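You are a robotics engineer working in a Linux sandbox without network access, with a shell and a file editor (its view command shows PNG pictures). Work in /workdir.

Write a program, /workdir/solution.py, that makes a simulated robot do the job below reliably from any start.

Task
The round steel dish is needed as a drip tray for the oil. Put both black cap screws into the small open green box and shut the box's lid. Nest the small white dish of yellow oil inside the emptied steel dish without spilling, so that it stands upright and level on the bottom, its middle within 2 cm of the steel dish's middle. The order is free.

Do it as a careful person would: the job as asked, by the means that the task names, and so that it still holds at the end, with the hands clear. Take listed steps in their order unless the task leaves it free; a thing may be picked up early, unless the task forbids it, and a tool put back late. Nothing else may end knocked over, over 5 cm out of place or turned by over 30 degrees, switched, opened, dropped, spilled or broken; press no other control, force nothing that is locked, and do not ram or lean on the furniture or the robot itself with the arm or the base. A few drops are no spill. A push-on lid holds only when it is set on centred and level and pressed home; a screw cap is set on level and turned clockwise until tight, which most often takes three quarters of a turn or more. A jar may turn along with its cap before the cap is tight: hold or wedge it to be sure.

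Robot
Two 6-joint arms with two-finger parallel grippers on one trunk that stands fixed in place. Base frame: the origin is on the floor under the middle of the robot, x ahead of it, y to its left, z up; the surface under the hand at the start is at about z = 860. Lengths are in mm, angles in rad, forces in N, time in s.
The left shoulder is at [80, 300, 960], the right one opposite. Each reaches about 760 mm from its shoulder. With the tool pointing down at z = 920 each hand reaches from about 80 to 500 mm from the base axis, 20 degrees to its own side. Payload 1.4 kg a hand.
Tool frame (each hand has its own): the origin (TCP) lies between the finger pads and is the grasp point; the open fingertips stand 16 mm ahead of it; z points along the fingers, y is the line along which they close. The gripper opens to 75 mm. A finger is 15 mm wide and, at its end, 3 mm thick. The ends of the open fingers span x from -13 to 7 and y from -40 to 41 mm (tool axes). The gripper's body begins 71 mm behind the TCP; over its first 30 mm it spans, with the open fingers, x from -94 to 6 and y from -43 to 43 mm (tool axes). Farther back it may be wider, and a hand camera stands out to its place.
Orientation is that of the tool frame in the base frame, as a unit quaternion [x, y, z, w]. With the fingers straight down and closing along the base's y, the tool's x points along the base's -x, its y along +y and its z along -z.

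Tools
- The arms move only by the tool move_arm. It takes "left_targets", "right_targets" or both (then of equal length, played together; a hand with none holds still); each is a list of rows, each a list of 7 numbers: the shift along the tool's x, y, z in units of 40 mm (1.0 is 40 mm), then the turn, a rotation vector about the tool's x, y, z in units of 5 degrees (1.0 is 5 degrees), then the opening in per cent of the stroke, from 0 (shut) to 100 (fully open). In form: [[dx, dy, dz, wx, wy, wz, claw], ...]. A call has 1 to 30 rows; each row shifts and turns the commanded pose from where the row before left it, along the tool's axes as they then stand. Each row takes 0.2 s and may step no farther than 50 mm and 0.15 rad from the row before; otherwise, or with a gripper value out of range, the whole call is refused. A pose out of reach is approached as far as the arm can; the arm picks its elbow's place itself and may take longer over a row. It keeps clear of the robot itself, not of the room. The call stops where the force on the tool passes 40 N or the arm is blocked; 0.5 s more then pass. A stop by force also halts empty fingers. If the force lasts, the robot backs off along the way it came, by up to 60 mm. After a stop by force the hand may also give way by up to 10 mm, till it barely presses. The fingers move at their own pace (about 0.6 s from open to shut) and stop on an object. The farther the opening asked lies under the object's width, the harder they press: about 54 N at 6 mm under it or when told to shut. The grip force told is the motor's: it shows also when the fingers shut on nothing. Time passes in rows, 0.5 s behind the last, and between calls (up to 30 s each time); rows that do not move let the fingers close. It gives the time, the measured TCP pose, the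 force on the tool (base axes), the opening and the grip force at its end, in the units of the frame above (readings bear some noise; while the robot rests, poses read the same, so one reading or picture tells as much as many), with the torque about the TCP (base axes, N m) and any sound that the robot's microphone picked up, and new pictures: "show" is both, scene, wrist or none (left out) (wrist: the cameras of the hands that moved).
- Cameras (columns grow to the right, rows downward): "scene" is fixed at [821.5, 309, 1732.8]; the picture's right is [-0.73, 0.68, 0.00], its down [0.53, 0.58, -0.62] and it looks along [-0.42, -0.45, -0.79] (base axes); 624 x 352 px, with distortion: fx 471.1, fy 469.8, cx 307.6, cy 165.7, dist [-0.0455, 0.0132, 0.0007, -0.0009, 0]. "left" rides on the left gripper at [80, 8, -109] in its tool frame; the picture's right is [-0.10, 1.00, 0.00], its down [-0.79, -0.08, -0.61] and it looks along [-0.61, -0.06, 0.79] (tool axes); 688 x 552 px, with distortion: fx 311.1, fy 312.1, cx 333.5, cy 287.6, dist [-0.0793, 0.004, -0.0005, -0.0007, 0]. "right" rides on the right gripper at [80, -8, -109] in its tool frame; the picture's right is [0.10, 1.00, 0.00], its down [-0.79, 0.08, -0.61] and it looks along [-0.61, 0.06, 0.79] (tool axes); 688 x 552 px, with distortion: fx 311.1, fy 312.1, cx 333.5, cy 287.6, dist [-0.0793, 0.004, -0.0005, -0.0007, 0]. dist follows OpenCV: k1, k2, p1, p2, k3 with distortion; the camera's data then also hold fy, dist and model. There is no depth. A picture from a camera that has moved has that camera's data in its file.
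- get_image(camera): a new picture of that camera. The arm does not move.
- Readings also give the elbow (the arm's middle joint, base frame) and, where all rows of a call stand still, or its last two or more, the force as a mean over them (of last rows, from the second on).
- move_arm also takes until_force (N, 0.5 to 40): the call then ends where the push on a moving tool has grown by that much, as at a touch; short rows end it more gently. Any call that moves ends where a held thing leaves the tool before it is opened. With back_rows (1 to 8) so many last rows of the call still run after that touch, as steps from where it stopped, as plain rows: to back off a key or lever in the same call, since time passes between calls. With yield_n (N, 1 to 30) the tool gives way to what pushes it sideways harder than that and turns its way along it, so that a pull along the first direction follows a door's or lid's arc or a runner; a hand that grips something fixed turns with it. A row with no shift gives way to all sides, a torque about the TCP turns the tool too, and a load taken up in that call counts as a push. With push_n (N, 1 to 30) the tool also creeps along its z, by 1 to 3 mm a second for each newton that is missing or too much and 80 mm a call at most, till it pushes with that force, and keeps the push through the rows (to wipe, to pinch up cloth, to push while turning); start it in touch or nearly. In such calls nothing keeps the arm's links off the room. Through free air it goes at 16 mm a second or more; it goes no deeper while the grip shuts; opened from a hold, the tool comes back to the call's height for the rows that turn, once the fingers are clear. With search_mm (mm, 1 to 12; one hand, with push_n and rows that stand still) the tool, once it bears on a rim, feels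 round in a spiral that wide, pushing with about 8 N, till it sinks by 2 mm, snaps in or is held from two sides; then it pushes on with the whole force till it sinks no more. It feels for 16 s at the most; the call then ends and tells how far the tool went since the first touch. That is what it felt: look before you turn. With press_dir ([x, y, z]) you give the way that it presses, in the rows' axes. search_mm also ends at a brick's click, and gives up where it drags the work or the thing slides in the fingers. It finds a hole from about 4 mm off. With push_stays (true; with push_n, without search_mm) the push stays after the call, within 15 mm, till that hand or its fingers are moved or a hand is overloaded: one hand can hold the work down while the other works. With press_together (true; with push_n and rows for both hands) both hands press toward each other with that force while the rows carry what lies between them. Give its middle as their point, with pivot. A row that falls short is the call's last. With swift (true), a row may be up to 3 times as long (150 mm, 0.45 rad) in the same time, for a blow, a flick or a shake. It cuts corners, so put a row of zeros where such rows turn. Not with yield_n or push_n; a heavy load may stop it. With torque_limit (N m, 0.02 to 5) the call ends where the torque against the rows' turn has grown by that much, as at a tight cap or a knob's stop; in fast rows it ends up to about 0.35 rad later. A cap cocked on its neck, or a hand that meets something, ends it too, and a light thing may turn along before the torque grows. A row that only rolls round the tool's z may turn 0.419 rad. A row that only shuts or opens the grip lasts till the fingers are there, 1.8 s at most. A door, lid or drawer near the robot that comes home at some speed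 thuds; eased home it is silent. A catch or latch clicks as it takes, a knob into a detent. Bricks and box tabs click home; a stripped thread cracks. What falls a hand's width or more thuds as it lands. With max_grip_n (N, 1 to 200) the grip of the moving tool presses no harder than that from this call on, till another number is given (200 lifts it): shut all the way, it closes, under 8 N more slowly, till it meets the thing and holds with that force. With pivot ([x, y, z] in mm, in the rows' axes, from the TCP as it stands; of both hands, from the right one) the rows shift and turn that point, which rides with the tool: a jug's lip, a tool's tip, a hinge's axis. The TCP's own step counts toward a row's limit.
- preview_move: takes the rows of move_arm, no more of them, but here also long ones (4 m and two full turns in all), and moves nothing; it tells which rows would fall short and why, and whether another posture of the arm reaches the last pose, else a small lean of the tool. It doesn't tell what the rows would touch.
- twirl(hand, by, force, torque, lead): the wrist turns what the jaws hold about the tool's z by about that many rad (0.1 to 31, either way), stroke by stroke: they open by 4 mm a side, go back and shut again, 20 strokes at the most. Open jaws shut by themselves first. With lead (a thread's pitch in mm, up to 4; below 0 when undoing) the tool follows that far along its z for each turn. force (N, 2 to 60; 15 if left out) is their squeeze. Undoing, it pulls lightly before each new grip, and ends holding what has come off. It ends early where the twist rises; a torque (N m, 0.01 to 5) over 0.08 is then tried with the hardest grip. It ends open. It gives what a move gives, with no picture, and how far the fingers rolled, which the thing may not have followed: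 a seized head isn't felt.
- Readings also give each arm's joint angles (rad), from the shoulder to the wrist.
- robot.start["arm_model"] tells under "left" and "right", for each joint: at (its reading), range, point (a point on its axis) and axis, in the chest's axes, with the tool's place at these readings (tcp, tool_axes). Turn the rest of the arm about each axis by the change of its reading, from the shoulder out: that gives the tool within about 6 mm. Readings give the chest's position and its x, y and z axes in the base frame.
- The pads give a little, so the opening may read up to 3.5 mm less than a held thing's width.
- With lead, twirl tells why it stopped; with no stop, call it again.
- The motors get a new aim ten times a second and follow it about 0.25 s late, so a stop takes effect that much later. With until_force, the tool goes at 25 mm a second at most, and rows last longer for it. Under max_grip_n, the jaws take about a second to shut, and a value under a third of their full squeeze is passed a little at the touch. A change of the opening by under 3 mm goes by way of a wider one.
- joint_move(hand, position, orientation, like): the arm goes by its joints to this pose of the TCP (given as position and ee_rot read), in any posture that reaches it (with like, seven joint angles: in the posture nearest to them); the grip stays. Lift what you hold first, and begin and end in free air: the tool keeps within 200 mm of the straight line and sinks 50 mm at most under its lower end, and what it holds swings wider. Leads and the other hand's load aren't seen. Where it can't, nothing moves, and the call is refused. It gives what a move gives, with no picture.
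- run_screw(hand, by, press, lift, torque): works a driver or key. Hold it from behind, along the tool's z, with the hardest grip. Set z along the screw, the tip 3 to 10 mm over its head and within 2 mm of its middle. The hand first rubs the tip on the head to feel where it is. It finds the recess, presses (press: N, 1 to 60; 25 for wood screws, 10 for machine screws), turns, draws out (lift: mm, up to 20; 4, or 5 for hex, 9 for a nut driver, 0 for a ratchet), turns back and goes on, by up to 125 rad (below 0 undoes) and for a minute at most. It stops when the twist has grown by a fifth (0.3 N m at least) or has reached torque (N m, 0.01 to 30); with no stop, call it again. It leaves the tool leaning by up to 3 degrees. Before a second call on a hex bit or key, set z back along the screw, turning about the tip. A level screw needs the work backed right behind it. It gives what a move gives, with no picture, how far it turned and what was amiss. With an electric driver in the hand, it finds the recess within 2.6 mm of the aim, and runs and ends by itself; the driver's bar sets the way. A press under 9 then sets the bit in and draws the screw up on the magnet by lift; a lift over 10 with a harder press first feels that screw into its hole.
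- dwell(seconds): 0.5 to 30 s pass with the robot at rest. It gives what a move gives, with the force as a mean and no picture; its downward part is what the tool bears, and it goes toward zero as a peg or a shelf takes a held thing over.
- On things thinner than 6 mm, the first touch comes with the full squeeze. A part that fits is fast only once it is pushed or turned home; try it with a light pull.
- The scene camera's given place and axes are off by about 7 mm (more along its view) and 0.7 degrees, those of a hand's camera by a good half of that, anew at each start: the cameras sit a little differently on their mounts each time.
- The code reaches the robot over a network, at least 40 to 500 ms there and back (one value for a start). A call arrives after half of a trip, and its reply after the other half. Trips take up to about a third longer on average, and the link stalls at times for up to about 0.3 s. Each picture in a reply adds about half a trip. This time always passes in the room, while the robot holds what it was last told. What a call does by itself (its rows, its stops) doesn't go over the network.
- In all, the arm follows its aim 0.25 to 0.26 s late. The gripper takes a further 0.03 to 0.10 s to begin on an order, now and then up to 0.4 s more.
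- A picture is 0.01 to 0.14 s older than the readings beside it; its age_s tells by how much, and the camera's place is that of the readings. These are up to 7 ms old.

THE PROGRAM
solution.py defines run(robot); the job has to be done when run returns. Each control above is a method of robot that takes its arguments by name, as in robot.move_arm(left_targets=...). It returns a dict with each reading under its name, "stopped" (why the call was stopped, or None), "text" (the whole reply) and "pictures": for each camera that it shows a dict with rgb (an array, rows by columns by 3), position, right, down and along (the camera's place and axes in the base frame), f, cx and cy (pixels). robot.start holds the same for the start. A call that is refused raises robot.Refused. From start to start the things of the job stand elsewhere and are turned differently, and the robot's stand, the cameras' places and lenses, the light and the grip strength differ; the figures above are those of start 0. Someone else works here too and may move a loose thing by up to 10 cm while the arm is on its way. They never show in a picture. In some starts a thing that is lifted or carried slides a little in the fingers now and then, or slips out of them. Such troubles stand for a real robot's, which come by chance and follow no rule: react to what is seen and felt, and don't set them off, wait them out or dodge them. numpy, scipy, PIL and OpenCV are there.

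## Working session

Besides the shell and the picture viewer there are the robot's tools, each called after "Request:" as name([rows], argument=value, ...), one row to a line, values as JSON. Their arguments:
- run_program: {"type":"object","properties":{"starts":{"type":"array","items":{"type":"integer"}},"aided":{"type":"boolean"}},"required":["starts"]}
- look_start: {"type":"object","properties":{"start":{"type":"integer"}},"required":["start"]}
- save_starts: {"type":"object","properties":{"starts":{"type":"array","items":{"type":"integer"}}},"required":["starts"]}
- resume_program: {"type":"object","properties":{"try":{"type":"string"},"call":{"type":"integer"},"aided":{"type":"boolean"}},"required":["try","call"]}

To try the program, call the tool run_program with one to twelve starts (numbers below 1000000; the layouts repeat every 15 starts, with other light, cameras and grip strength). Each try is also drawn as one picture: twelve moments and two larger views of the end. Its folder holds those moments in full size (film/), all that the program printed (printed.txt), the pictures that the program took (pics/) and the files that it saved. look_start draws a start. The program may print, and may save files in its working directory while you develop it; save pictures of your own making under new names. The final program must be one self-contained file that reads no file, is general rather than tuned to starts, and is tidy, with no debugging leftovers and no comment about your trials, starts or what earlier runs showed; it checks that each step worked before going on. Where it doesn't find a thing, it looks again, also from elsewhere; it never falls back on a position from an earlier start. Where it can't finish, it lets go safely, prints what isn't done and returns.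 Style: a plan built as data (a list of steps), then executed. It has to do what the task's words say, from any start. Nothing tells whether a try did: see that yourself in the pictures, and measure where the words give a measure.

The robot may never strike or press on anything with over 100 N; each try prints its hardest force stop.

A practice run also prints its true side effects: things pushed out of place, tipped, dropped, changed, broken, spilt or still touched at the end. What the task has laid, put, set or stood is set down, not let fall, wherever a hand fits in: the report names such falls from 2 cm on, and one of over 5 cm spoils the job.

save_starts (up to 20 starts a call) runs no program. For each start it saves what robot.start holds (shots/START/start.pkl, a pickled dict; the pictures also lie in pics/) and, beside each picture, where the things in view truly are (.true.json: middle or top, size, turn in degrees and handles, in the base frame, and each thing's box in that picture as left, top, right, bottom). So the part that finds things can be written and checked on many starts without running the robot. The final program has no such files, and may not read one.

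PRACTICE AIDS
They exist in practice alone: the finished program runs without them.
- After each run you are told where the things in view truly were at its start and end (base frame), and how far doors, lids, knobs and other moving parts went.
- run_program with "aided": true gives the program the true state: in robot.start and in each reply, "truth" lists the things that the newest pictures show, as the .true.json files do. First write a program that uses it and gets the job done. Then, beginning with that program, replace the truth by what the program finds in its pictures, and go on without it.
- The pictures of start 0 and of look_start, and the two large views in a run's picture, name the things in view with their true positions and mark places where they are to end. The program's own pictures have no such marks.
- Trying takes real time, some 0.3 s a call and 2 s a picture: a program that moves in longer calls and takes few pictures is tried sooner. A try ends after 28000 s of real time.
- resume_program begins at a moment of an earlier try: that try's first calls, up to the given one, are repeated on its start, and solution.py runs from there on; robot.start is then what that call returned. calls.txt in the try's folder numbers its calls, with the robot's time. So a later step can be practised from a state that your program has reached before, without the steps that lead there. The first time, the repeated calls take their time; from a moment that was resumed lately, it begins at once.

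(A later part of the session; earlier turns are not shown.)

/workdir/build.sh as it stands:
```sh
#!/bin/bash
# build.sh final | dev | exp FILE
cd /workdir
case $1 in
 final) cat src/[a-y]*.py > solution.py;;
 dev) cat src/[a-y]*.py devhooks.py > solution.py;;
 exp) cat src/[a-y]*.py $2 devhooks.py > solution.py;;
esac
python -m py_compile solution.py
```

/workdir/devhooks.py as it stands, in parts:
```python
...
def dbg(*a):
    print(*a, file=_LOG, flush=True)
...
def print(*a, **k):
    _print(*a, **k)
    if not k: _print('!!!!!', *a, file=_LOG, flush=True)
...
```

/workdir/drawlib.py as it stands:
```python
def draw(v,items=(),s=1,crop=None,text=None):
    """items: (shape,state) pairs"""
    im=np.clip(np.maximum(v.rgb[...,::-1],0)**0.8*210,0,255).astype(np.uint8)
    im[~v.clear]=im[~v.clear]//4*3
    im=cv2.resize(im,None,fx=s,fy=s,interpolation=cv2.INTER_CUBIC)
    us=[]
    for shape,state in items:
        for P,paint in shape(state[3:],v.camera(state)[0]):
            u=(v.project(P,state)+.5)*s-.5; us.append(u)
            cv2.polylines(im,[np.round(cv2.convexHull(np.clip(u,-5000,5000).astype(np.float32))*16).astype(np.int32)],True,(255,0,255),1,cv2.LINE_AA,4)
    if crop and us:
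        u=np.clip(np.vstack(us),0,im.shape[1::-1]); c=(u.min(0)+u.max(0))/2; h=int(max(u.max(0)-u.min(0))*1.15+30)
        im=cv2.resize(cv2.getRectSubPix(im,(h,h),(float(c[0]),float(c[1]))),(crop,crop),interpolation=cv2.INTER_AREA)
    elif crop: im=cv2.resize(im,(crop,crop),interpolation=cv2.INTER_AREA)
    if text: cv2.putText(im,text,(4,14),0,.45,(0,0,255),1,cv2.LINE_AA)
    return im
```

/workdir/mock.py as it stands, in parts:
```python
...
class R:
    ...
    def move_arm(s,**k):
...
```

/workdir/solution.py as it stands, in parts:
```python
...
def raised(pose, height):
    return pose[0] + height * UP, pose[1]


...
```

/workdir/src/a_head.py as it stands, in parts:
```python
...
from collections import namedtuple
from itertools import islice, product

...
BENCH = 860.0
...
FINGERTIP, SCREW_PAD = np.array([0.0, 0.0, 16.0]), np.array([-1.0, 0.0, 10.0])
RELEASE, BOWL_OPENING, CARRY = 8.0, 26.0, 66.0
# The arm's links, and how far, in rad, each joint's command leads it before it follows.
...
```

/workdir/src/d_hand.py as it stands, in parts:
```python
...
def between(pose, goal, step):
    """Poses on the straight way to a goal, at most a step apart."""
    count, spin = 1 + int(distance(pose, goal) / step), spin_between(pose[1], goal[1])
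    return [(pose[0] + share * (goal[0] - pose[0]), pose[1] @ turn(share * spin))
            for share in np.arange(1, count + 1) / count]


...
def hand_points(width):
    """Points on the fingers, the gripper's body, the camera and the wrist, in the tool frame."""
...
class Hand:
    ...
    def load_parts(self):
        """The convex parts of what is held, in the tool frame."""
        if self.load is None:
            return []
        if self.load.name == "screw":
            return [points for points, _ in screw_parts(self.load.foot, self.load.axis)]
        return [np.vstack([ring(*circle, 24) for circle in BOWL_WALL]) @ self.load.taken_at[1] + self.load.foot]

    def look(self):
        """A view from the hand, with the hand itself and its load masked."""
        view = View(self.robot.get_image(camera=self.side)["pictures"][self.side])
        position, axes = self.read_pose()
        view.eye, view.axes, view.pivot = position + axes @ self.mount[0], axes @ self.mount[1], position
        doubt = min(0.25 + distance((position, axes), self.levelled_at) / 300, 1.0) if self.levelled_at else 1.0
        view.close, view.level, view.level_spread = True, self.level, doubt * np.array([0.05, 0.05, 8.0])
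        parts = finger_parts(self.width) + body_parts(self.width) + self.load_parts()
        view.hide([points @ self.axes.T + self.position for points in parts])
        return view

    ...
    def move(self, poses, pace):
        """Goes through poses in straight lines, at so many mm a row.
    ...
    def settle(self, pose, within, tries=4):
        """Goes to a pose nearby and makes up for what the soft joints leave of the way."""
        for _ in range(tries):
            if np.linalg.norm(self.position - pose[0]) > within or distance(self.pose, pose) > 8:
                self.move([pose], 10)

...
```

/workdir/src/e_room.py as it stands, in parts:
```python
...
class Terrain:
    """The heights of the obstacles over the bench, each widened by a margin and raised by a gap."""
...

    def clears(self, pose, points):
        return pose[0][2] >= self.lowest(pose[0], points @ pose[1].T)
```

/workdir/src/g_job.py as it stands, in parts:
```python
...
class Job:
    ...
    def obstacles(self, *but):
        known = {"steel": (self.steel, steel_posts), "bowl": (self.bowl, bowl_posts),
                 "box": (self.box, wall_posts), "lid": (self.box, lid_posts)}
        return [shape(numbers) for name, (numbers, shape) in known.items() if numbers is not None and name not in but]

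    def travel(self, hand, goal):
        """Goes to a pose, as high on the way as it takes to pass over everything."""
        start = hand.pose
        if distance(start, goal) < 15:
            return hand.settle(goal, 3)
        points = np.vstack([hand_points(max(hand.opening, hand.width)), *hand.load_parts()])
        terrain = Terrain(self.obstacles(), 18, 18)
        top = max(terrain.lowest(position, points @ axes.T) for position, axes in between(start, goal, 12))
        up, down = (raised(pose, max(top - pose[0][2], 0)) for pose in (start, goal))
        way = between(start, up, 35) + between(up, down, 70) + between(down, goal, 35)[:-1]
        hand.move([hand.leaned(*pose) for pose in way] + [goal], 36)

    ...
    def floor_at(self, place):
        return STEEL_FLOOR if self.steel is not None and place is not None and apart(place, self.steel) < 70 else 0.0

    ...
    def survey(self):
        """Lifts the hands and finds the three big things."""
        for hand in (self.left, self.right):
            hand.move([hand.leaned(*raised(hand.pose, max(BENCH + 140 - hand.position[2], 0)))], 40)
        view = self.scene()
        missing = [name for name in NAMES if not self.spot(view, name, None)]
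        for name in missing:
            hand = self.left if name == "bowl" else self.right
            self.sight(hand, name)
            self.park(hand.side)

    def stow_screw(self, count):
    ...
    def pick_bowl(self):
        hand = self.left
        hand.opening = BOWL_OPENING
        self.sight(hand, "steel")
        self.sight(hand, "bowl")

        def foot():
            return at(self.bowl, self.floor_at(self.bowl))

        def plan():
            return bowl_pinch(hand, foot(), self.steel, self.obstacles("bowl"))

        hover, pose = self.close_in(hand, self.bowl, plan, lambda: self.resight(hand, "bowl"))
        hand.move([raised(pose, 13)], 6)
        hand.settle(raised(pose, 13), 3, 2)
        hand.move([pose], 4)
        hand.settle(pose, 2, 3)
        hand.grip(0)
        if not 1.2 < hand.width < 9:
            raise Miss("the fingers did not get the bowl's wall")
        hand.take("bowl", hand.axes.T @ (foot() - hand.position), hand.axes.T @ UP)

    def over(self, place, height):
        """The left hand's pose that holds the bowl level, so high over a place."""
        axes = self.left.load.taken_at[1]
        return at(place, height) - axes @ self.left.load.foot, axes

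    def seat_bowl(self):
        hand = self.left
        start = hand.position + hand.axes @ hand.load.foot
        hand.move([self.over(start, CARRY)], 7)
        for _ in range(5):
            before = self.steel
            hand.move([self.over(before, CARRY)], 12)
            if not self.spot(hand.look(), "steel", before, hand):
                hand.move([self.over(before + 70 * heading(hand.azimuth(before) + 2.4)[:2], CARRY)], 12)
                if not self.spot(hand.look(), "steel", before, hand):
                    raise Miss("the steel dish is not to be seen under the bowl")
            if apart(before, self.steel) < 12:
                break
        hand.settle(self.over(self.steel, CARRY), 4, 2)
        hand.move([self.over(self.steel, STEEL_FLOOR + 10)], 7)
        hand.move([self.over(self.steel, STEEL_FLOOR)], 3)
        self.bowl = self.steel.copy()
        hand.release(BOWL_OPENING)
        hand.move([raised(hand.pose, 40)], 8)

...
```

Request:
resume_program(try="017_start9", call=81, aided=true)

```text
start 9: the program ran to its end; ended at 164 s after 5 calls; force stops 0; side effects: spilled 15 ml or g; oil dish was dropped, not set down; something was spilt; dish of linseed oil was let fall 5 cm into its place; picture: runs/019_start9/film.png
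truly, at the start (base frame, mm): cap screw middle [580.0, -75.0, 890.0], turned -90.0 degrees; cap screw middle [580.0, -125.0, 890.0], turned -90.0 degrees; cap screw box lid middle [670.0, -343.0, 941.0], turned to 120.0 degrees (shut 0.0, open 150.0); dish of linseed oil middle [610.0, 62.0, 875.0], turned 6.0 degrees; parts dish top [580.0, -100.0, 874.0], turned -90.0 degrees; steel parts dish middle [580.0, -100.0, 881.0], turned -90.0 degrees; cap screw box middle [713.0, -343.0, 887.0], turned -89.0 degrees; lock washer box lid middle [753.0, 149.0, 903.0], turned to -0.0 degrees (shut 0.0, open 150.0); lock washer box middle [755.0, 149.0, 881.0], turned -100.0 degrees; button middle [756.0, -450.0, 884.0], slid to -0.0 (shut 0.0, open 2.0); wood moisture meter middle [775.0, -450.0, 872.0], turned -90.0 degrees
truly, at the end (base frame, mm): cap screw box top [713.0, -342.0, 862.0], turned -102.0 degrees; cap screw box lid middle [715.0, -342.0, 915.0], turned to -0.0 degrees (shut 0.0, open 150.0); dish of linseed oil middle [613.0, 60.0, 875.0], turned 12.0 degrees; parts dish top [580.0, -100.0, 874.0], turned -90.0 degrees; lock washer box lid middle [753.0, 149.0, 903.0], turned to -0.0 degrees (shut 0.0, open 150.0); lock washer box middle [755.0, 149.0, 881.0], turned -100.0 degrees; steel parts dish middle [580.0, -100.0, 881.0], turned -90.0 degrees; taper plug box lid middle [795.0, 44.0, 914.0], turned to -0.0 degrees (shut 0.0, open 150.0); taper plug box middle [793.0, 44.0, 887.0], turned -91.0 degrees; rusty cup brush middle [904.0, 148.0, 898.0], turned 160.0 degrees; stripping disc middle [928.0, 77.0, 905.0], turned -91.0 degrees; screw bag middle [901.0, 267.0, 871.0], turned -90.0 degrees; clamp arm middle [924.0, -22.0, 894.0], turned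 to -0.0 degrees (shut 0.0, open 90.0); clamp lever middle [919.0, -20.0, 869.0], turned to -0.0 degrees (shut 0.0, open 40.0); cap screw box middle [713.0, -342.0, 887.0], turned -102.0 degrees; old file handle middle [949.0, 25.0, 878.0], turned -89.0 degrees
truly, parts that move: cap screw box lid turns from 0 (shut) to 150 (open) degrees: 120 at the start, -0 to 120 on the way, -0 at the end; lock washer box lid turns from 0 (shut) to 150 (open) degrees: -0 at the start, -0 to -0 on the way, -0 at the end; button slides from 0 (shut) to 2 (open) mm: -0 at the start, -0 to -0 on the way, -0 at the end; taper plug box lid turns from 0 (shut) to 150 (open) degrees: -0 at the start, -0 to -0 on the way, -0 at the end; clamp lever turns from 0 (shut) to 40 (open) degrees: -0 at the start, -0 to -0 on the way, -0 at the end; clamp arm turns from 0 (shut) to 90 (open) degrees: -0 at the start, -0 to -0 on the way, -0 at the end
```

```bash
cd /workdir && cut -c1-250 runs/019_start9/dbg.txt | tail -n +5
```

```text
   TRUE dish of linseed oil [613.0, 59.0, 876.0] 12.0 1 
#1 t162.8 l 3r 34.2mm -> [594.5  71.6 968.7] F [-4.2  3.2 -2.2] w 0.0 
   TRUE dish of linseed oil [613.0, 60.0, 875.0] 12.0 0 
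#2 t163.9 l 3r 34.2mm -> [595.9  69.6 971.8] F [ 3.1 -1.7  1. ] w 0.0 stopped in row 2 (left hand): the held thing left the tool; the commanded pose is now the measured one
time_s: 163.9
left_position: [595.9, 69.6, 971.8]
left_ee_rot: [-0.065, 0.903, -0.158, 0.394]
left_ft_force: [3.1, -1.7, 1.0]
left_ft_torque: [0.0, 0.03, -0.01]
left_grip_width: 0.0
left_gripper_force: 42.2
left_joint angles: [0.387, 0.609, 0.0, 1.283, 0.375, 1.63, 0.504]
left_elbow: [218.0, 235.0, 1177.1]
right_position: [391.2, -302.5, 1022.8]
right_ee_rot: [-0.002, 0.984, -0.001, 0.181]
right_f
```

```bash
cd /workdir && cat > e7.py <<'EOF'
def run(robot):
    r = robot.start
    A = Rotation.from_quat(r['left_ee_rot']).as_matrix()
    d = A.T @ np.array([-30, -168, 14.0]) / 40 / 170
    for i in range(14):
        r = robot.move_arm(left_targets=[[*(d * (1 + i / 4)).tolist(), 0, 0, 0, 0]] * 4)
        if r['stopped']: dbg(r['text'][:100]); break
EOF
./build.sh exp e7.py
```

```text
(no output)
```

Request:
resume_program(try="017_start9", call=81, aided=true)

```text
start 9: the program ran to its end; ended at 169 s after 8 calls; force stops 0; side effects: spilled 9 ml or g; something was spilt; dish of linseed oil was let fall 5 cm into its place; picture: runs/020_start9/film.png
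truly, at the start (base frame, mm): cap screw middle [580.0, -75.0, 890.0], turned -90.0 degrees; cap screw middle [580.0, -125.0, 890.0], turned -90.0 degrees; cap screw box lid middle [670.0, -343.0, 941.0], turned to 120.0 degrees (shut 0.0, open 150.0); dish of linseed oil middle [610.0, 62.0, 875.0], turned 6.0 degrees; parts dish top [580.0, -100.0, 874.0], turned -90.0 degrees; steel parts dish middle [580.0, -100.0, 881.0], turned -90.0 degrees; cap screw box middle [713.0, -343.0, 887.0], turned -89.0 degrees; lock washer box lid middle [753.0, 149.0, 903.0], turned to -0.0 degrees (shut 0.0, open 150.0); lock washer box middle [755.0, 149.0, 881.0], turned -100.0 degrees; button middle [756.0, -450.0, 884.0], slid to -0.0 (shut 0.0, open 2.0); wood moisture meter middle [775.0, -450.0, 872.0], turned -90.0 degrees
truly, at the end (base frame, mm): cap screw box top [713.0, -342.0, 862.0], turned -102.0 degrees; cap screw box lid middle [715.0, -342.0, 915.0], turned to -0.0 degrees (shut 0.0, open 150.0); dish of linseed oil middle [606.0, 72.0, 875.0], turned 6.0 degrees; parts dish top [580.0, -100.0, 874.0], turned -90.0 degrees; lock washer box lid middle [753.0, 149.0, 903.0], turned to -0.0 degrees (shut 0.0, open 150.0); lock washer box middle [755.0, 149.0, 881.0], turned -100.0 degrees; steel parts dish middle [580.0, -100.0, 881.0], turned -90.0 degrees; taper plug box lid middle [795.0, 44.0, 914.0], turned to -0.0 degrees (shut 0.0, open 150.0); taper plug box middle [793.0, 44.0, 887.0], turned -91.0 degrees; rusty cup brush middle [904.0, 148.0, 898.0], turned 160.0 degrees; stripping disc middle [928.0, 77.0, 905.0], turned -91.0 degrees; screw bag middle [901.0, 267.0, 871.0], turned -90.0 degrees; clamp arm middle [924.0, -22.0, 894.0], turned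 to -0.0 degrees (shut 0.0, open 90.0); clamp lever middle [919.0, -20.0, 869.0], turned to -0.0 degrees (shut 0.0, open 40.0); cap screw box middle [713.0, -342.0, 887.0], turned -102.0 degrees; old file handle middle [949.0, 25.0, 878.0], turned -89.0 degrees
truly, parts that move: cap screw box lid turns from 0 (shut) to 150 (open) degrees: 120 at the start, -0 to 120 on the way, -0 at the end; lock washer box lid turns from 0 (shut) to 150 (open) degrees: -0 at the start, -0 to -0 on the way, -0 at the end; button slides from 0 (shut) to 2 (open) mm: -0 at the start, -0 to -0 on the way, -0 at the end; taper plug box lid turns from 0 (shut) to 150 (open) degrees: -0 at the start, -0 to -0 on the way, -0 at the end; clamp lever turns from 0 (shut) to 40 (open) degrees: -0 at the start, -0 to -0 on the way, -0 at the end; clamp arm turns from 0 (shut) to 90 (open) degrees: -0 at the start, -0 to -0 on the way, -0 at the end
```

```bash
cd /workdir && cut -c1-150 runs/020_start9/dbg.txt | tail -n +5
```

```text
   TRUE dish of linseed oil [604.0, 65.0, 927.0] 5.0 3 
#1 t163.1 l 4r 4.0mm -> [598.9 100.7 953.4] F [ 1.2  1.  -2.9] w 7.0 
   TRUE dish of linseed oil [603.0, 62.0, 928.0] 5.0 3 
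#2 t164.6 l 4r 5.0mm -> [598.1  96.8 953.8] F [ 0.   0.2 -3.5] w 7.0 
   TRUE dish of linseed oil [602.0, 56.0, 930.0] 5.0 3 
#3 t166.1 l 4r 6.0mm -> [596.8  91.2 956. ] F [-0.7  0.7 -4.1] w 7.0 
   TRUE dish of linseed oil [603.0, 58.0, 899.0] 3.0 23 
#4 t167.6 l 4r 7.1mm -> [596.3  84.8 961. ] F [-2.8  1.2 -2.3] w 12.3 
   TRUE dish of linseed oil [606.0, 72.0, 875.0] 6.0 0 
#5 t168.8 l 4r 8.1mm -> [596.5  81.2 963.5] F [0.2 0.5 0.4] w 0.0 stopped in row 3 (left hand): the held thing left the tool; the commanded pose is no
time_s: 168.8
left_position: [596.5, 81.2, 963.5]
left_ee_rot: [-0.062, 0.907, -0.156, 0.387]
left_f
```

```bash
cd /workdir && cat > dg.py <<'EOF'
"""Compact digest of dev runs."""
import sys,glob,re,numpy as np
for d in sorted(sum((glob.glob('runs/'+a) for a in sys.argv[1:]),[]),key=lambda d:(d[:8],int(d.split('start')[1]))):
    L=open(d+'/dbg.txt').read().split('\n'); out=[]; phase=''; last={}; held=None; lastw={}; pend=None
    for i,l in enumerate(L):
        if l.startswith('====='): phase=l.split()[1]
        m=re.match(r'\s+TRUE (.*?) \[(.*?)\] *(\S*) *(\S*) *(\S*)',l)
        if m:
            n=m[1]; c=np.array(eval(m[2])); 
            if n=='cap screw':
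                if c[2]>884 and c[2]!=890: held=(c,m[4])
                if phase in('pick_screw','find_loose_screw') and c[2]<891 and i>8 and 'w 3' in ''.join(x for x in L[i:i+4] if x.startswith('#'))+'w 3'*0: out.append(f'[screw {c[0]:.0f},{c[1]:.0f},{c[2]:.0f} t{m[4]}]')
                if phase=='seat_screw' and c[2]<884 and m[4] not in('0','1'): out.append(f'[inbox z{c[2]:.0f} t{m[4]}]')
            elif n=='cap screw box lid':
                a=float(m[3] or m[4] or m[5])
                if n in last and abs(a-last[n])>3: out.append(f'lid{a:.0f}')
                if n not in last or abs(a-last[n])>3: last[n]=a
            elif n in('cap screw box','steel parts dish'):
                v=np.r_[c,float(m[3])]
                if n in last and (np.linalg.norm(v[:3]-last[n][:3])>5 or abs(v[3]-last[n][3])>5 or float(m[4])>3): out.append(f'[{n[-4:].strip()} {phase} d{np.linalg.norm(v[:3]-last[n][:3]):.0f} y{v[3]-last[n][3]:.0f} t{m[4]}]'); last[n]=v
                last.setdefault(n,v)
            elif n.startswith('dish'):
                if phase in('seat_bowl',): out.append(f'b{c[2]-875:.0f}/{m[4]}')
                elif n in last and np.linalg.norm(c-last[n])>6: out.append(f'[bowl {phase} d{np.linalg.norm(c-last[n]):.0f}]')
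                last[n]=c
        m=re.match(r'#\d+ t\S+ (\w) (\d+)r (\S+)mm .* w (\S+)(.*)',l)
        if m:
            w=float(m[4])
            if m[3]=='0.0' and phase=='seat_screw' and w>lastw.get(m[1],0)+4 and held is not None: out.append(f'fall{held[0][2]-878:.0f}/t{held[1]}')
            if m[3]=='0.0' and phase.startswith('pick') and w<15: out.append(f'w{w}')
            if 'stopped' in m[5]: out.append('STOP'+m[5][:70])
            elif 'heard' in m[5]: out.append(m[5].split('heard:')[1].strip()[:20])
            lastw[m[1]]=w
        if 'NONE' in l and not ('find_screws' in l): out.append(l.split()[0]+l.split()[1][4:]+'NONE')
        m=re.match(r'\s+(screw_grasp|screw_seat|lid_stroke|bowl_pinch) .* tilt (\d+)(.*fall (\S+))?',l)
        if m: out.append('|'+{'screw_grasp':'G','screw_seat':'S','lid_stroke':'L','bowl_pinch':'P'}[m[1]]+m[2]+(f'f{float(m[4]):.0f}' if m[4] else ''))
        if l.startswith('!!!!!') and 'job is done' not in l: out.append('<<'+l[6:]+'>>')
        if l.startswith('Traceback'): out.append('CRASH')
    print(d[5:],' '.join(out))
EOF
python dg.py '016*' '017*'
```

```text
016_start3 |G23 w11.2 |S20f1 [inbox z883 t10] fall47/t11 |G32 w11.2 |S20f4 fall10/t17 |L72 lid40 |L29 lid-0 click |P23 w4.0 b59/2 b59/4 b64/0 b18/1 b15/1 b14/0
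016_start8 |G34 w11.0 |S40f4 [inbox z881 t4] fall8/t4 |G40 w11.0 |S32f14 lid130 fall21/t18 |L46 lid36 |L32 lid-0 click |P43 w3.6 b55/4 b60/3 b67/3 b63/2 b20/2 b15/2 b14/0
017_start2 |G37 w11.0 |S37f15 fall21/t17 |G43 w11.0 |S43f11 fall9/t1 |L72 lid42 |L43 [box seat_screw d6 y0 t0] lid-0 click |P43 w3.4 b53/2 b62/1 b58/1 b60/1 b22/1 b15/1 b14/0
017_start4 |G37 w11.0 |S49f10 fall9/t9 |G43 w11.2 |S49f25 fall31/t5 |L83 lid39 |L46 lid-0 click |P43 w4.2 b55/1 b64/3 b59/5 b59/5 b28/6 b16/6 b14/0
017_start6 |G23 w11.1 |S49f15 fall19/t26 |G26 w11.1 |S49f23 fall26/t22 |L63 lid41 |L49 lid-0 click |P38 w2.2 b54/1 b58/4 b57/1 b62/0 b20/0 b14/1 b14/0
017_start9 |G29 w11.2 |S57f42 [box seat_screw d2 y-7 t0] lid123 fall47/t34 |G32 w11.2 |S57f33 lid131 [inbox z882 t36] [box seat_screw d2 y-6 t0] lid141 fall39/t33 |L57 lid41 |L52 lid-0 click |P48 w7.0 b50/3 b0/0 STOP stopped in row 11 (left hand): the held thing left the tool; the comm <<nest_bowl: the bowl slipped out of the fingers>> |P48 v21_bowlNONE v23_bowlNONE w10.4 <<nest_bowl: the fingers did not get the bowl's wall>> |P48 w8.7 b47/4 b59/2 b63/2 b65/1 b32/2 b14/1 b14/0
017_start10 |G32 w11.2 |S26f3 fall9/t15 |G37 w10.9 |S20f4 fall10/t22 |L72 lid41 |L23 lid-0 click |P38 w2.7 b55/2 b54/4 b56/4 b60/1 b17/1 b15/2 b14/0
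017_start12 |G54 |G57 w10.9 |S37f26 fall31/t30 |G60 v9_steelNONE w11.1 |S32f2 [inbox z878 t75] fall24/t32 [inbox z877 t77] |L54 lid47 |L23 [inbox z877 t77] lid-0 click |P38 w3.8 b54/2 b60/0 b55/1 b62/2 b16/2 b15/3 b14/0
```

```bash
cd /workdir && python - <<'EOF'
def sub(p,a,b):
    s=open(p).read(); assert a in s,a; open(p,'w').write(s.replace(a,b))
g='src/g_job.py'
sub(g,'''        hand = self.left
        start = hand.position + hand.axes @ hand.load.foot
        hand.move([self.over(start, CARRY)], 7)
''','''        hand = self.left
        self.bring_bowl()
''')
sub(g,'''    def seat_bowl(self):
''','''    def bring_bowl(self):
        """Carries the bowl just over the bench as far as the way is free, and lifts it there to pass the rim."""
        hand = self.left
        start = hand.position + hand.axes @ hand.load.foot
        low = max(self.floor_at(start) + SKIM, start[2] - BENCH)
        terrain, points = Terrain(self.obstacles("bowl"), 15, 4), hand.points()
        way = between(self.over(start, low), self.over(self.steel, low), 5)
        way = [self.over(start, low), *takewhile(lambda pose: terrain.clears(pose, points), way)]
        for pose, pace in ((way[0], 5), (way[-1], 12), (raised(way[-1], CARRY - low), 8)):
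            hand.move([pose], pace)
            hand.settle(pose, 5, 2)

    def seat_bowl(self):
''')
sub(g,'''        points = np.vstack([hand_points(max(hand.opening, hand.width)), *hand.load_parts()])
        terrain = Terrain(self.obstacles(), 18, 18)
''','''        terrain, points = Terrain(self.obstacles(), 18, 18), hand.points()
''')
sub(g,"return hand.settle(goal, 3)","return hand.settle(goal, 4, 2)")
sub(g,"if not 1.2 < hand.width < 9:","if not 1.2 < hand.width < 11:")
sub('src/d_hand.py','''    def look(self):
''','''    def points(self):
        """Points on the hand and on what it holds, in the tool frame."""
        return np.vstack([hand_points(max(self.opening, self.width)), *self.load_parts()])

    def look(self):
''')
sub('src/a_head.py',"RELEASE, BOWL_OPENING, CARRY = 8.0, 26.0, 66.0","RELEASE, BOWL_OPENING, SKIM, CARRY = 8.0, 26.0, 14.0, 66.0")
sub('src/a_head.py',"import islice, product","import islice, product, takewhile")
sub('src/e_room.py',"max(-1)\n\n\n    def clears","max(-1)\n\n    def clears")
EOF
python mock.py 9 0 && ./build.sh final && grep -n "dbg\|truth" solution.py
```

```text
grasp 29 | _seat 66 f40| grasp 34 | _seat 60 f36| troke 54 | troke 52 | pinch 48 | The job is done.
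9 t 124 pics 21 cpu 13
grasp 29 | _seat 17 f1| grasp 34 | _seat 34 f1| troke 37 | troke 20 | pinch 23 | The job is done.
0 t 127 pics 21 cpu 15
```

Request:
run_program(starts=[105,106])

```text
start 105: the program ran to its end; ended at 194 s after 96 calls; force stops 0; side effects: none; picture: runs/021_start105/film.png
truly, at the start (base frame, mm): cap screw middle [530.0, 25.0, 890.0], turned -90.0 degrees; cap screw box top [562.0, -306.0, 862.0], turned -41.0 degrees; cap screw middle [530.0, -25.0, 890.0], turned -90.0 degrees; cap screw box lid middle [534.0, -339.0, 941.0], turned to 120.0 degrees (shut 0.0, open 150.0); dish of linseed oil middle [500.0, 144.0, 875.0], turned -85.0 degrees; parts dish top [530.0, 0.0, 874.0], turned -90.0 degrees; cap screw box middle [562.0, -306.0, 887.0], turned -41.0 degrees; button middle [706.0, -350.0, 884.0], slid to -0.0 (shut 0.0, open 2.0); lock washer box lid middle [703.0, 249.0, 903.0], turned to -0.0 degrees (shut 0.0, open 150.0); lock washer box middle [705.0, 249.0, 881.0], turned -100.0 degrees; wood moisture meter middle [725.0, -350.0, 872.0], turned -90.0 degrees; steel parts dish middle [530.0, 0.0, 881.0], turned -90.0 degrees; taper plug box middle [743.0, 144.0, 887.0], turned -91.0 degrees; taper plug box lid middle [745.0, 144.0, 914.0], turned to -0.0 degrees (shut 0.0, open 150.0); parts scale tare button middle [689.0, -565.0, 879.0], slid to -0.0 (shut 0.0, open 2.0); parts scale middle [775.0, -510.0, 869.0], turned -90.0 degrees
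truly, at the end (base frame, mm): cap screw box top [562.0, -306.0, 862.0], turned -41.0 degrees; cap screw box lid middle [564.0, -305.0, 915.0], turned to -0.0 degrees (shut 0.0, open 150.0); dish of linseed oil middle [533.0, 1.0, 889.0], turned -82.0 degrees; parts dish top [530.0, 0.0, 874.0], turned -90.0 degrees; cap screw box middle [562.0, -306.0, 887.0], turned -41.0 degrees; lock washer box lid middle [703.0, 249.0, 903.0], turned to -0.0 degrees (shut 0.0, open 150.0); lock washer box middle [705.0, 249.0, 881.0], turned -100.0 degrees; button middle [706.0, -350.0, 884.0], slid to -0.0 (shut 0.0, open 2.0); steel parts dish middle [530.0, 0.0, 881.0], turned -90.0 degrees; wood moisture meter middle [725.0, -350.0, 872.0], turned -90.0 degrees; taper plug box lid middle [745.0, 144.0, 914.0], turned to -0.0 degrees (shut 0.0, open 150.0); taper plug box middle [743.0, 144.0, 887.0], turned -91.0 degrees; parts scale tare button middle [689.0, -565.0, 879.0], slid to -0.0 (shut 0.0, open 2.0)
truly, parts that move: cap screw box lid turns from 0 (shut) to 150 (open) degrees: 120 at the start, -0 to 120.1 on the way, -0 at the end; button slides from 0 (shut) to 2 (open) mm: -0 at the start, -0 to -0 on the way, -0 at the end; lock washer box lid turns from 0 (shut) to 150 (open) degrees: -0 at the start, -0 to -0 on the way, -0 at the end; taper plug box lid turns from 0 (shut) to 150 (open) degrees: -0 at the start, -0 to -0 on the way, -0 at the end; parts scale tare button slides from 0 (shut) to 2 (open) mm: -0 at the start, -0 to -0 on the way, -0 at the end; clamp arm turns from 0 (shut) to 90 (open) degrees: -0 at the start, -0 to -0 on the way, -0 at the end; clamp lever turns from 0 (shut) to 40 (open) degrees: -0 at the start, -0 to -0 on the way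, -0 at the end
The job is done.

start 106: the program ran to its end; ended at 169 s after 86 calls; force stops 0; side effects: none; picture: runs/021_start106/film.png
truly, at the start (base frame, mm): cap screw middle [580.0, -25.0, 890.0], turned -90.0 degrees; cap screw box top [520.0, -284.0, 862.0], turned -124.0 degrees; cap screw middle [580.0, -75.0, 890.0], turned -90.0 degrees; cap screw box lid middle [484.0, -260.0, 941.0], turned to 120.0 degrees (shut 0.0, open 150.0); dish of linseed oil middle [543.0, 115.0, 875.0], turned 62.0 degrees; parts dish top [580.0, -50.0, 874.0], turned -90.0 degrees; cap screw box middle [520.0, -284.0, 887.0], turned -124.0 degrees; steel parts dish middle [580.0, -50.0, 881.0], turned -90.0 degrees; lock washer box lid middle [753.0, 199.0, 903.0], turned to -0.0 degrees (shut 0.0, open 150.0); lock washer box middle [755.0, 199.0, 881.0], turned -100.0 degrees; taper plug box middle [793.0, 94.0, 887.0], turned -91.0 degrees; taper plug box lid middle [795.0, 94.0, 914.0], turned to -0.0 degrees (shut 0.0, open 150.0)
truly, at the end (base frame, mm): cap screw box top [519.0, -286.0, 862.0], turned -125.0 degrees; cap screw box lid middle [520.0, -288.0, 915.0], turned to -0.0 degrees (shut 0.0, open 150.0); dish of linseed oil middle [582.0, -56.0, 889.0], turned 59.0 degrees; parts dish top [580.0, -50.0, 874.0], turned -90.0 degrees; cap screw box middle [519.0, -286.0, 887.0], turned -125.0 degrees; steel parts dish middle [580.0, -50.0, 881.0], turned -90.0 degrees; lock washer box lid middle [753.0, 199.0, 903.0], turned to -0.0 degrees (shut 0.0, open 150.0); lock washer box middle [755.0, 199.0, 881.0], turned -100.0 degrees; wood moisture meter middle [775.0, -400.0, 872.0], turned -90.0 degrees
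truly, parts that move: cap screw box lid turns from 0 (shut) to 150 (open) degrees: 120 at the start, -0 to 123.2 on the way, -0 at the end; lock washer box lid turns from 0 (shut) to 150 (open) degrees: -0 at the start, -0 to -0 on the way, -0 at the end; taper plug box lid turns from 0 (shut) to 150 (open) degrees: -0 at the start, -0 to -0 on the way, -0 at the end; clamp arm turns from 0 (shut) to 90 (open) degrees: -0 at the start, -0 to -0 on the way, -0 at the end; clamp lever turns from 0 (shut) to 40 (open) degrees: -0 at the start, -0 to -0 on the way, -0 at the end; button slides from 0 (shut) to 2 (open) mm: -0 at the start, -0 to -0 on the way, -0 at the end; parts scale tare button slides from 0 (shut) to 2 (open) mm: -0 at the start, -0 to -0 on the way, -0 at the end
The job is done.
```

```bash
cd /workdir && cp solution.py final_v1.py && ./build.sh dev
```

```text
(no output)
```

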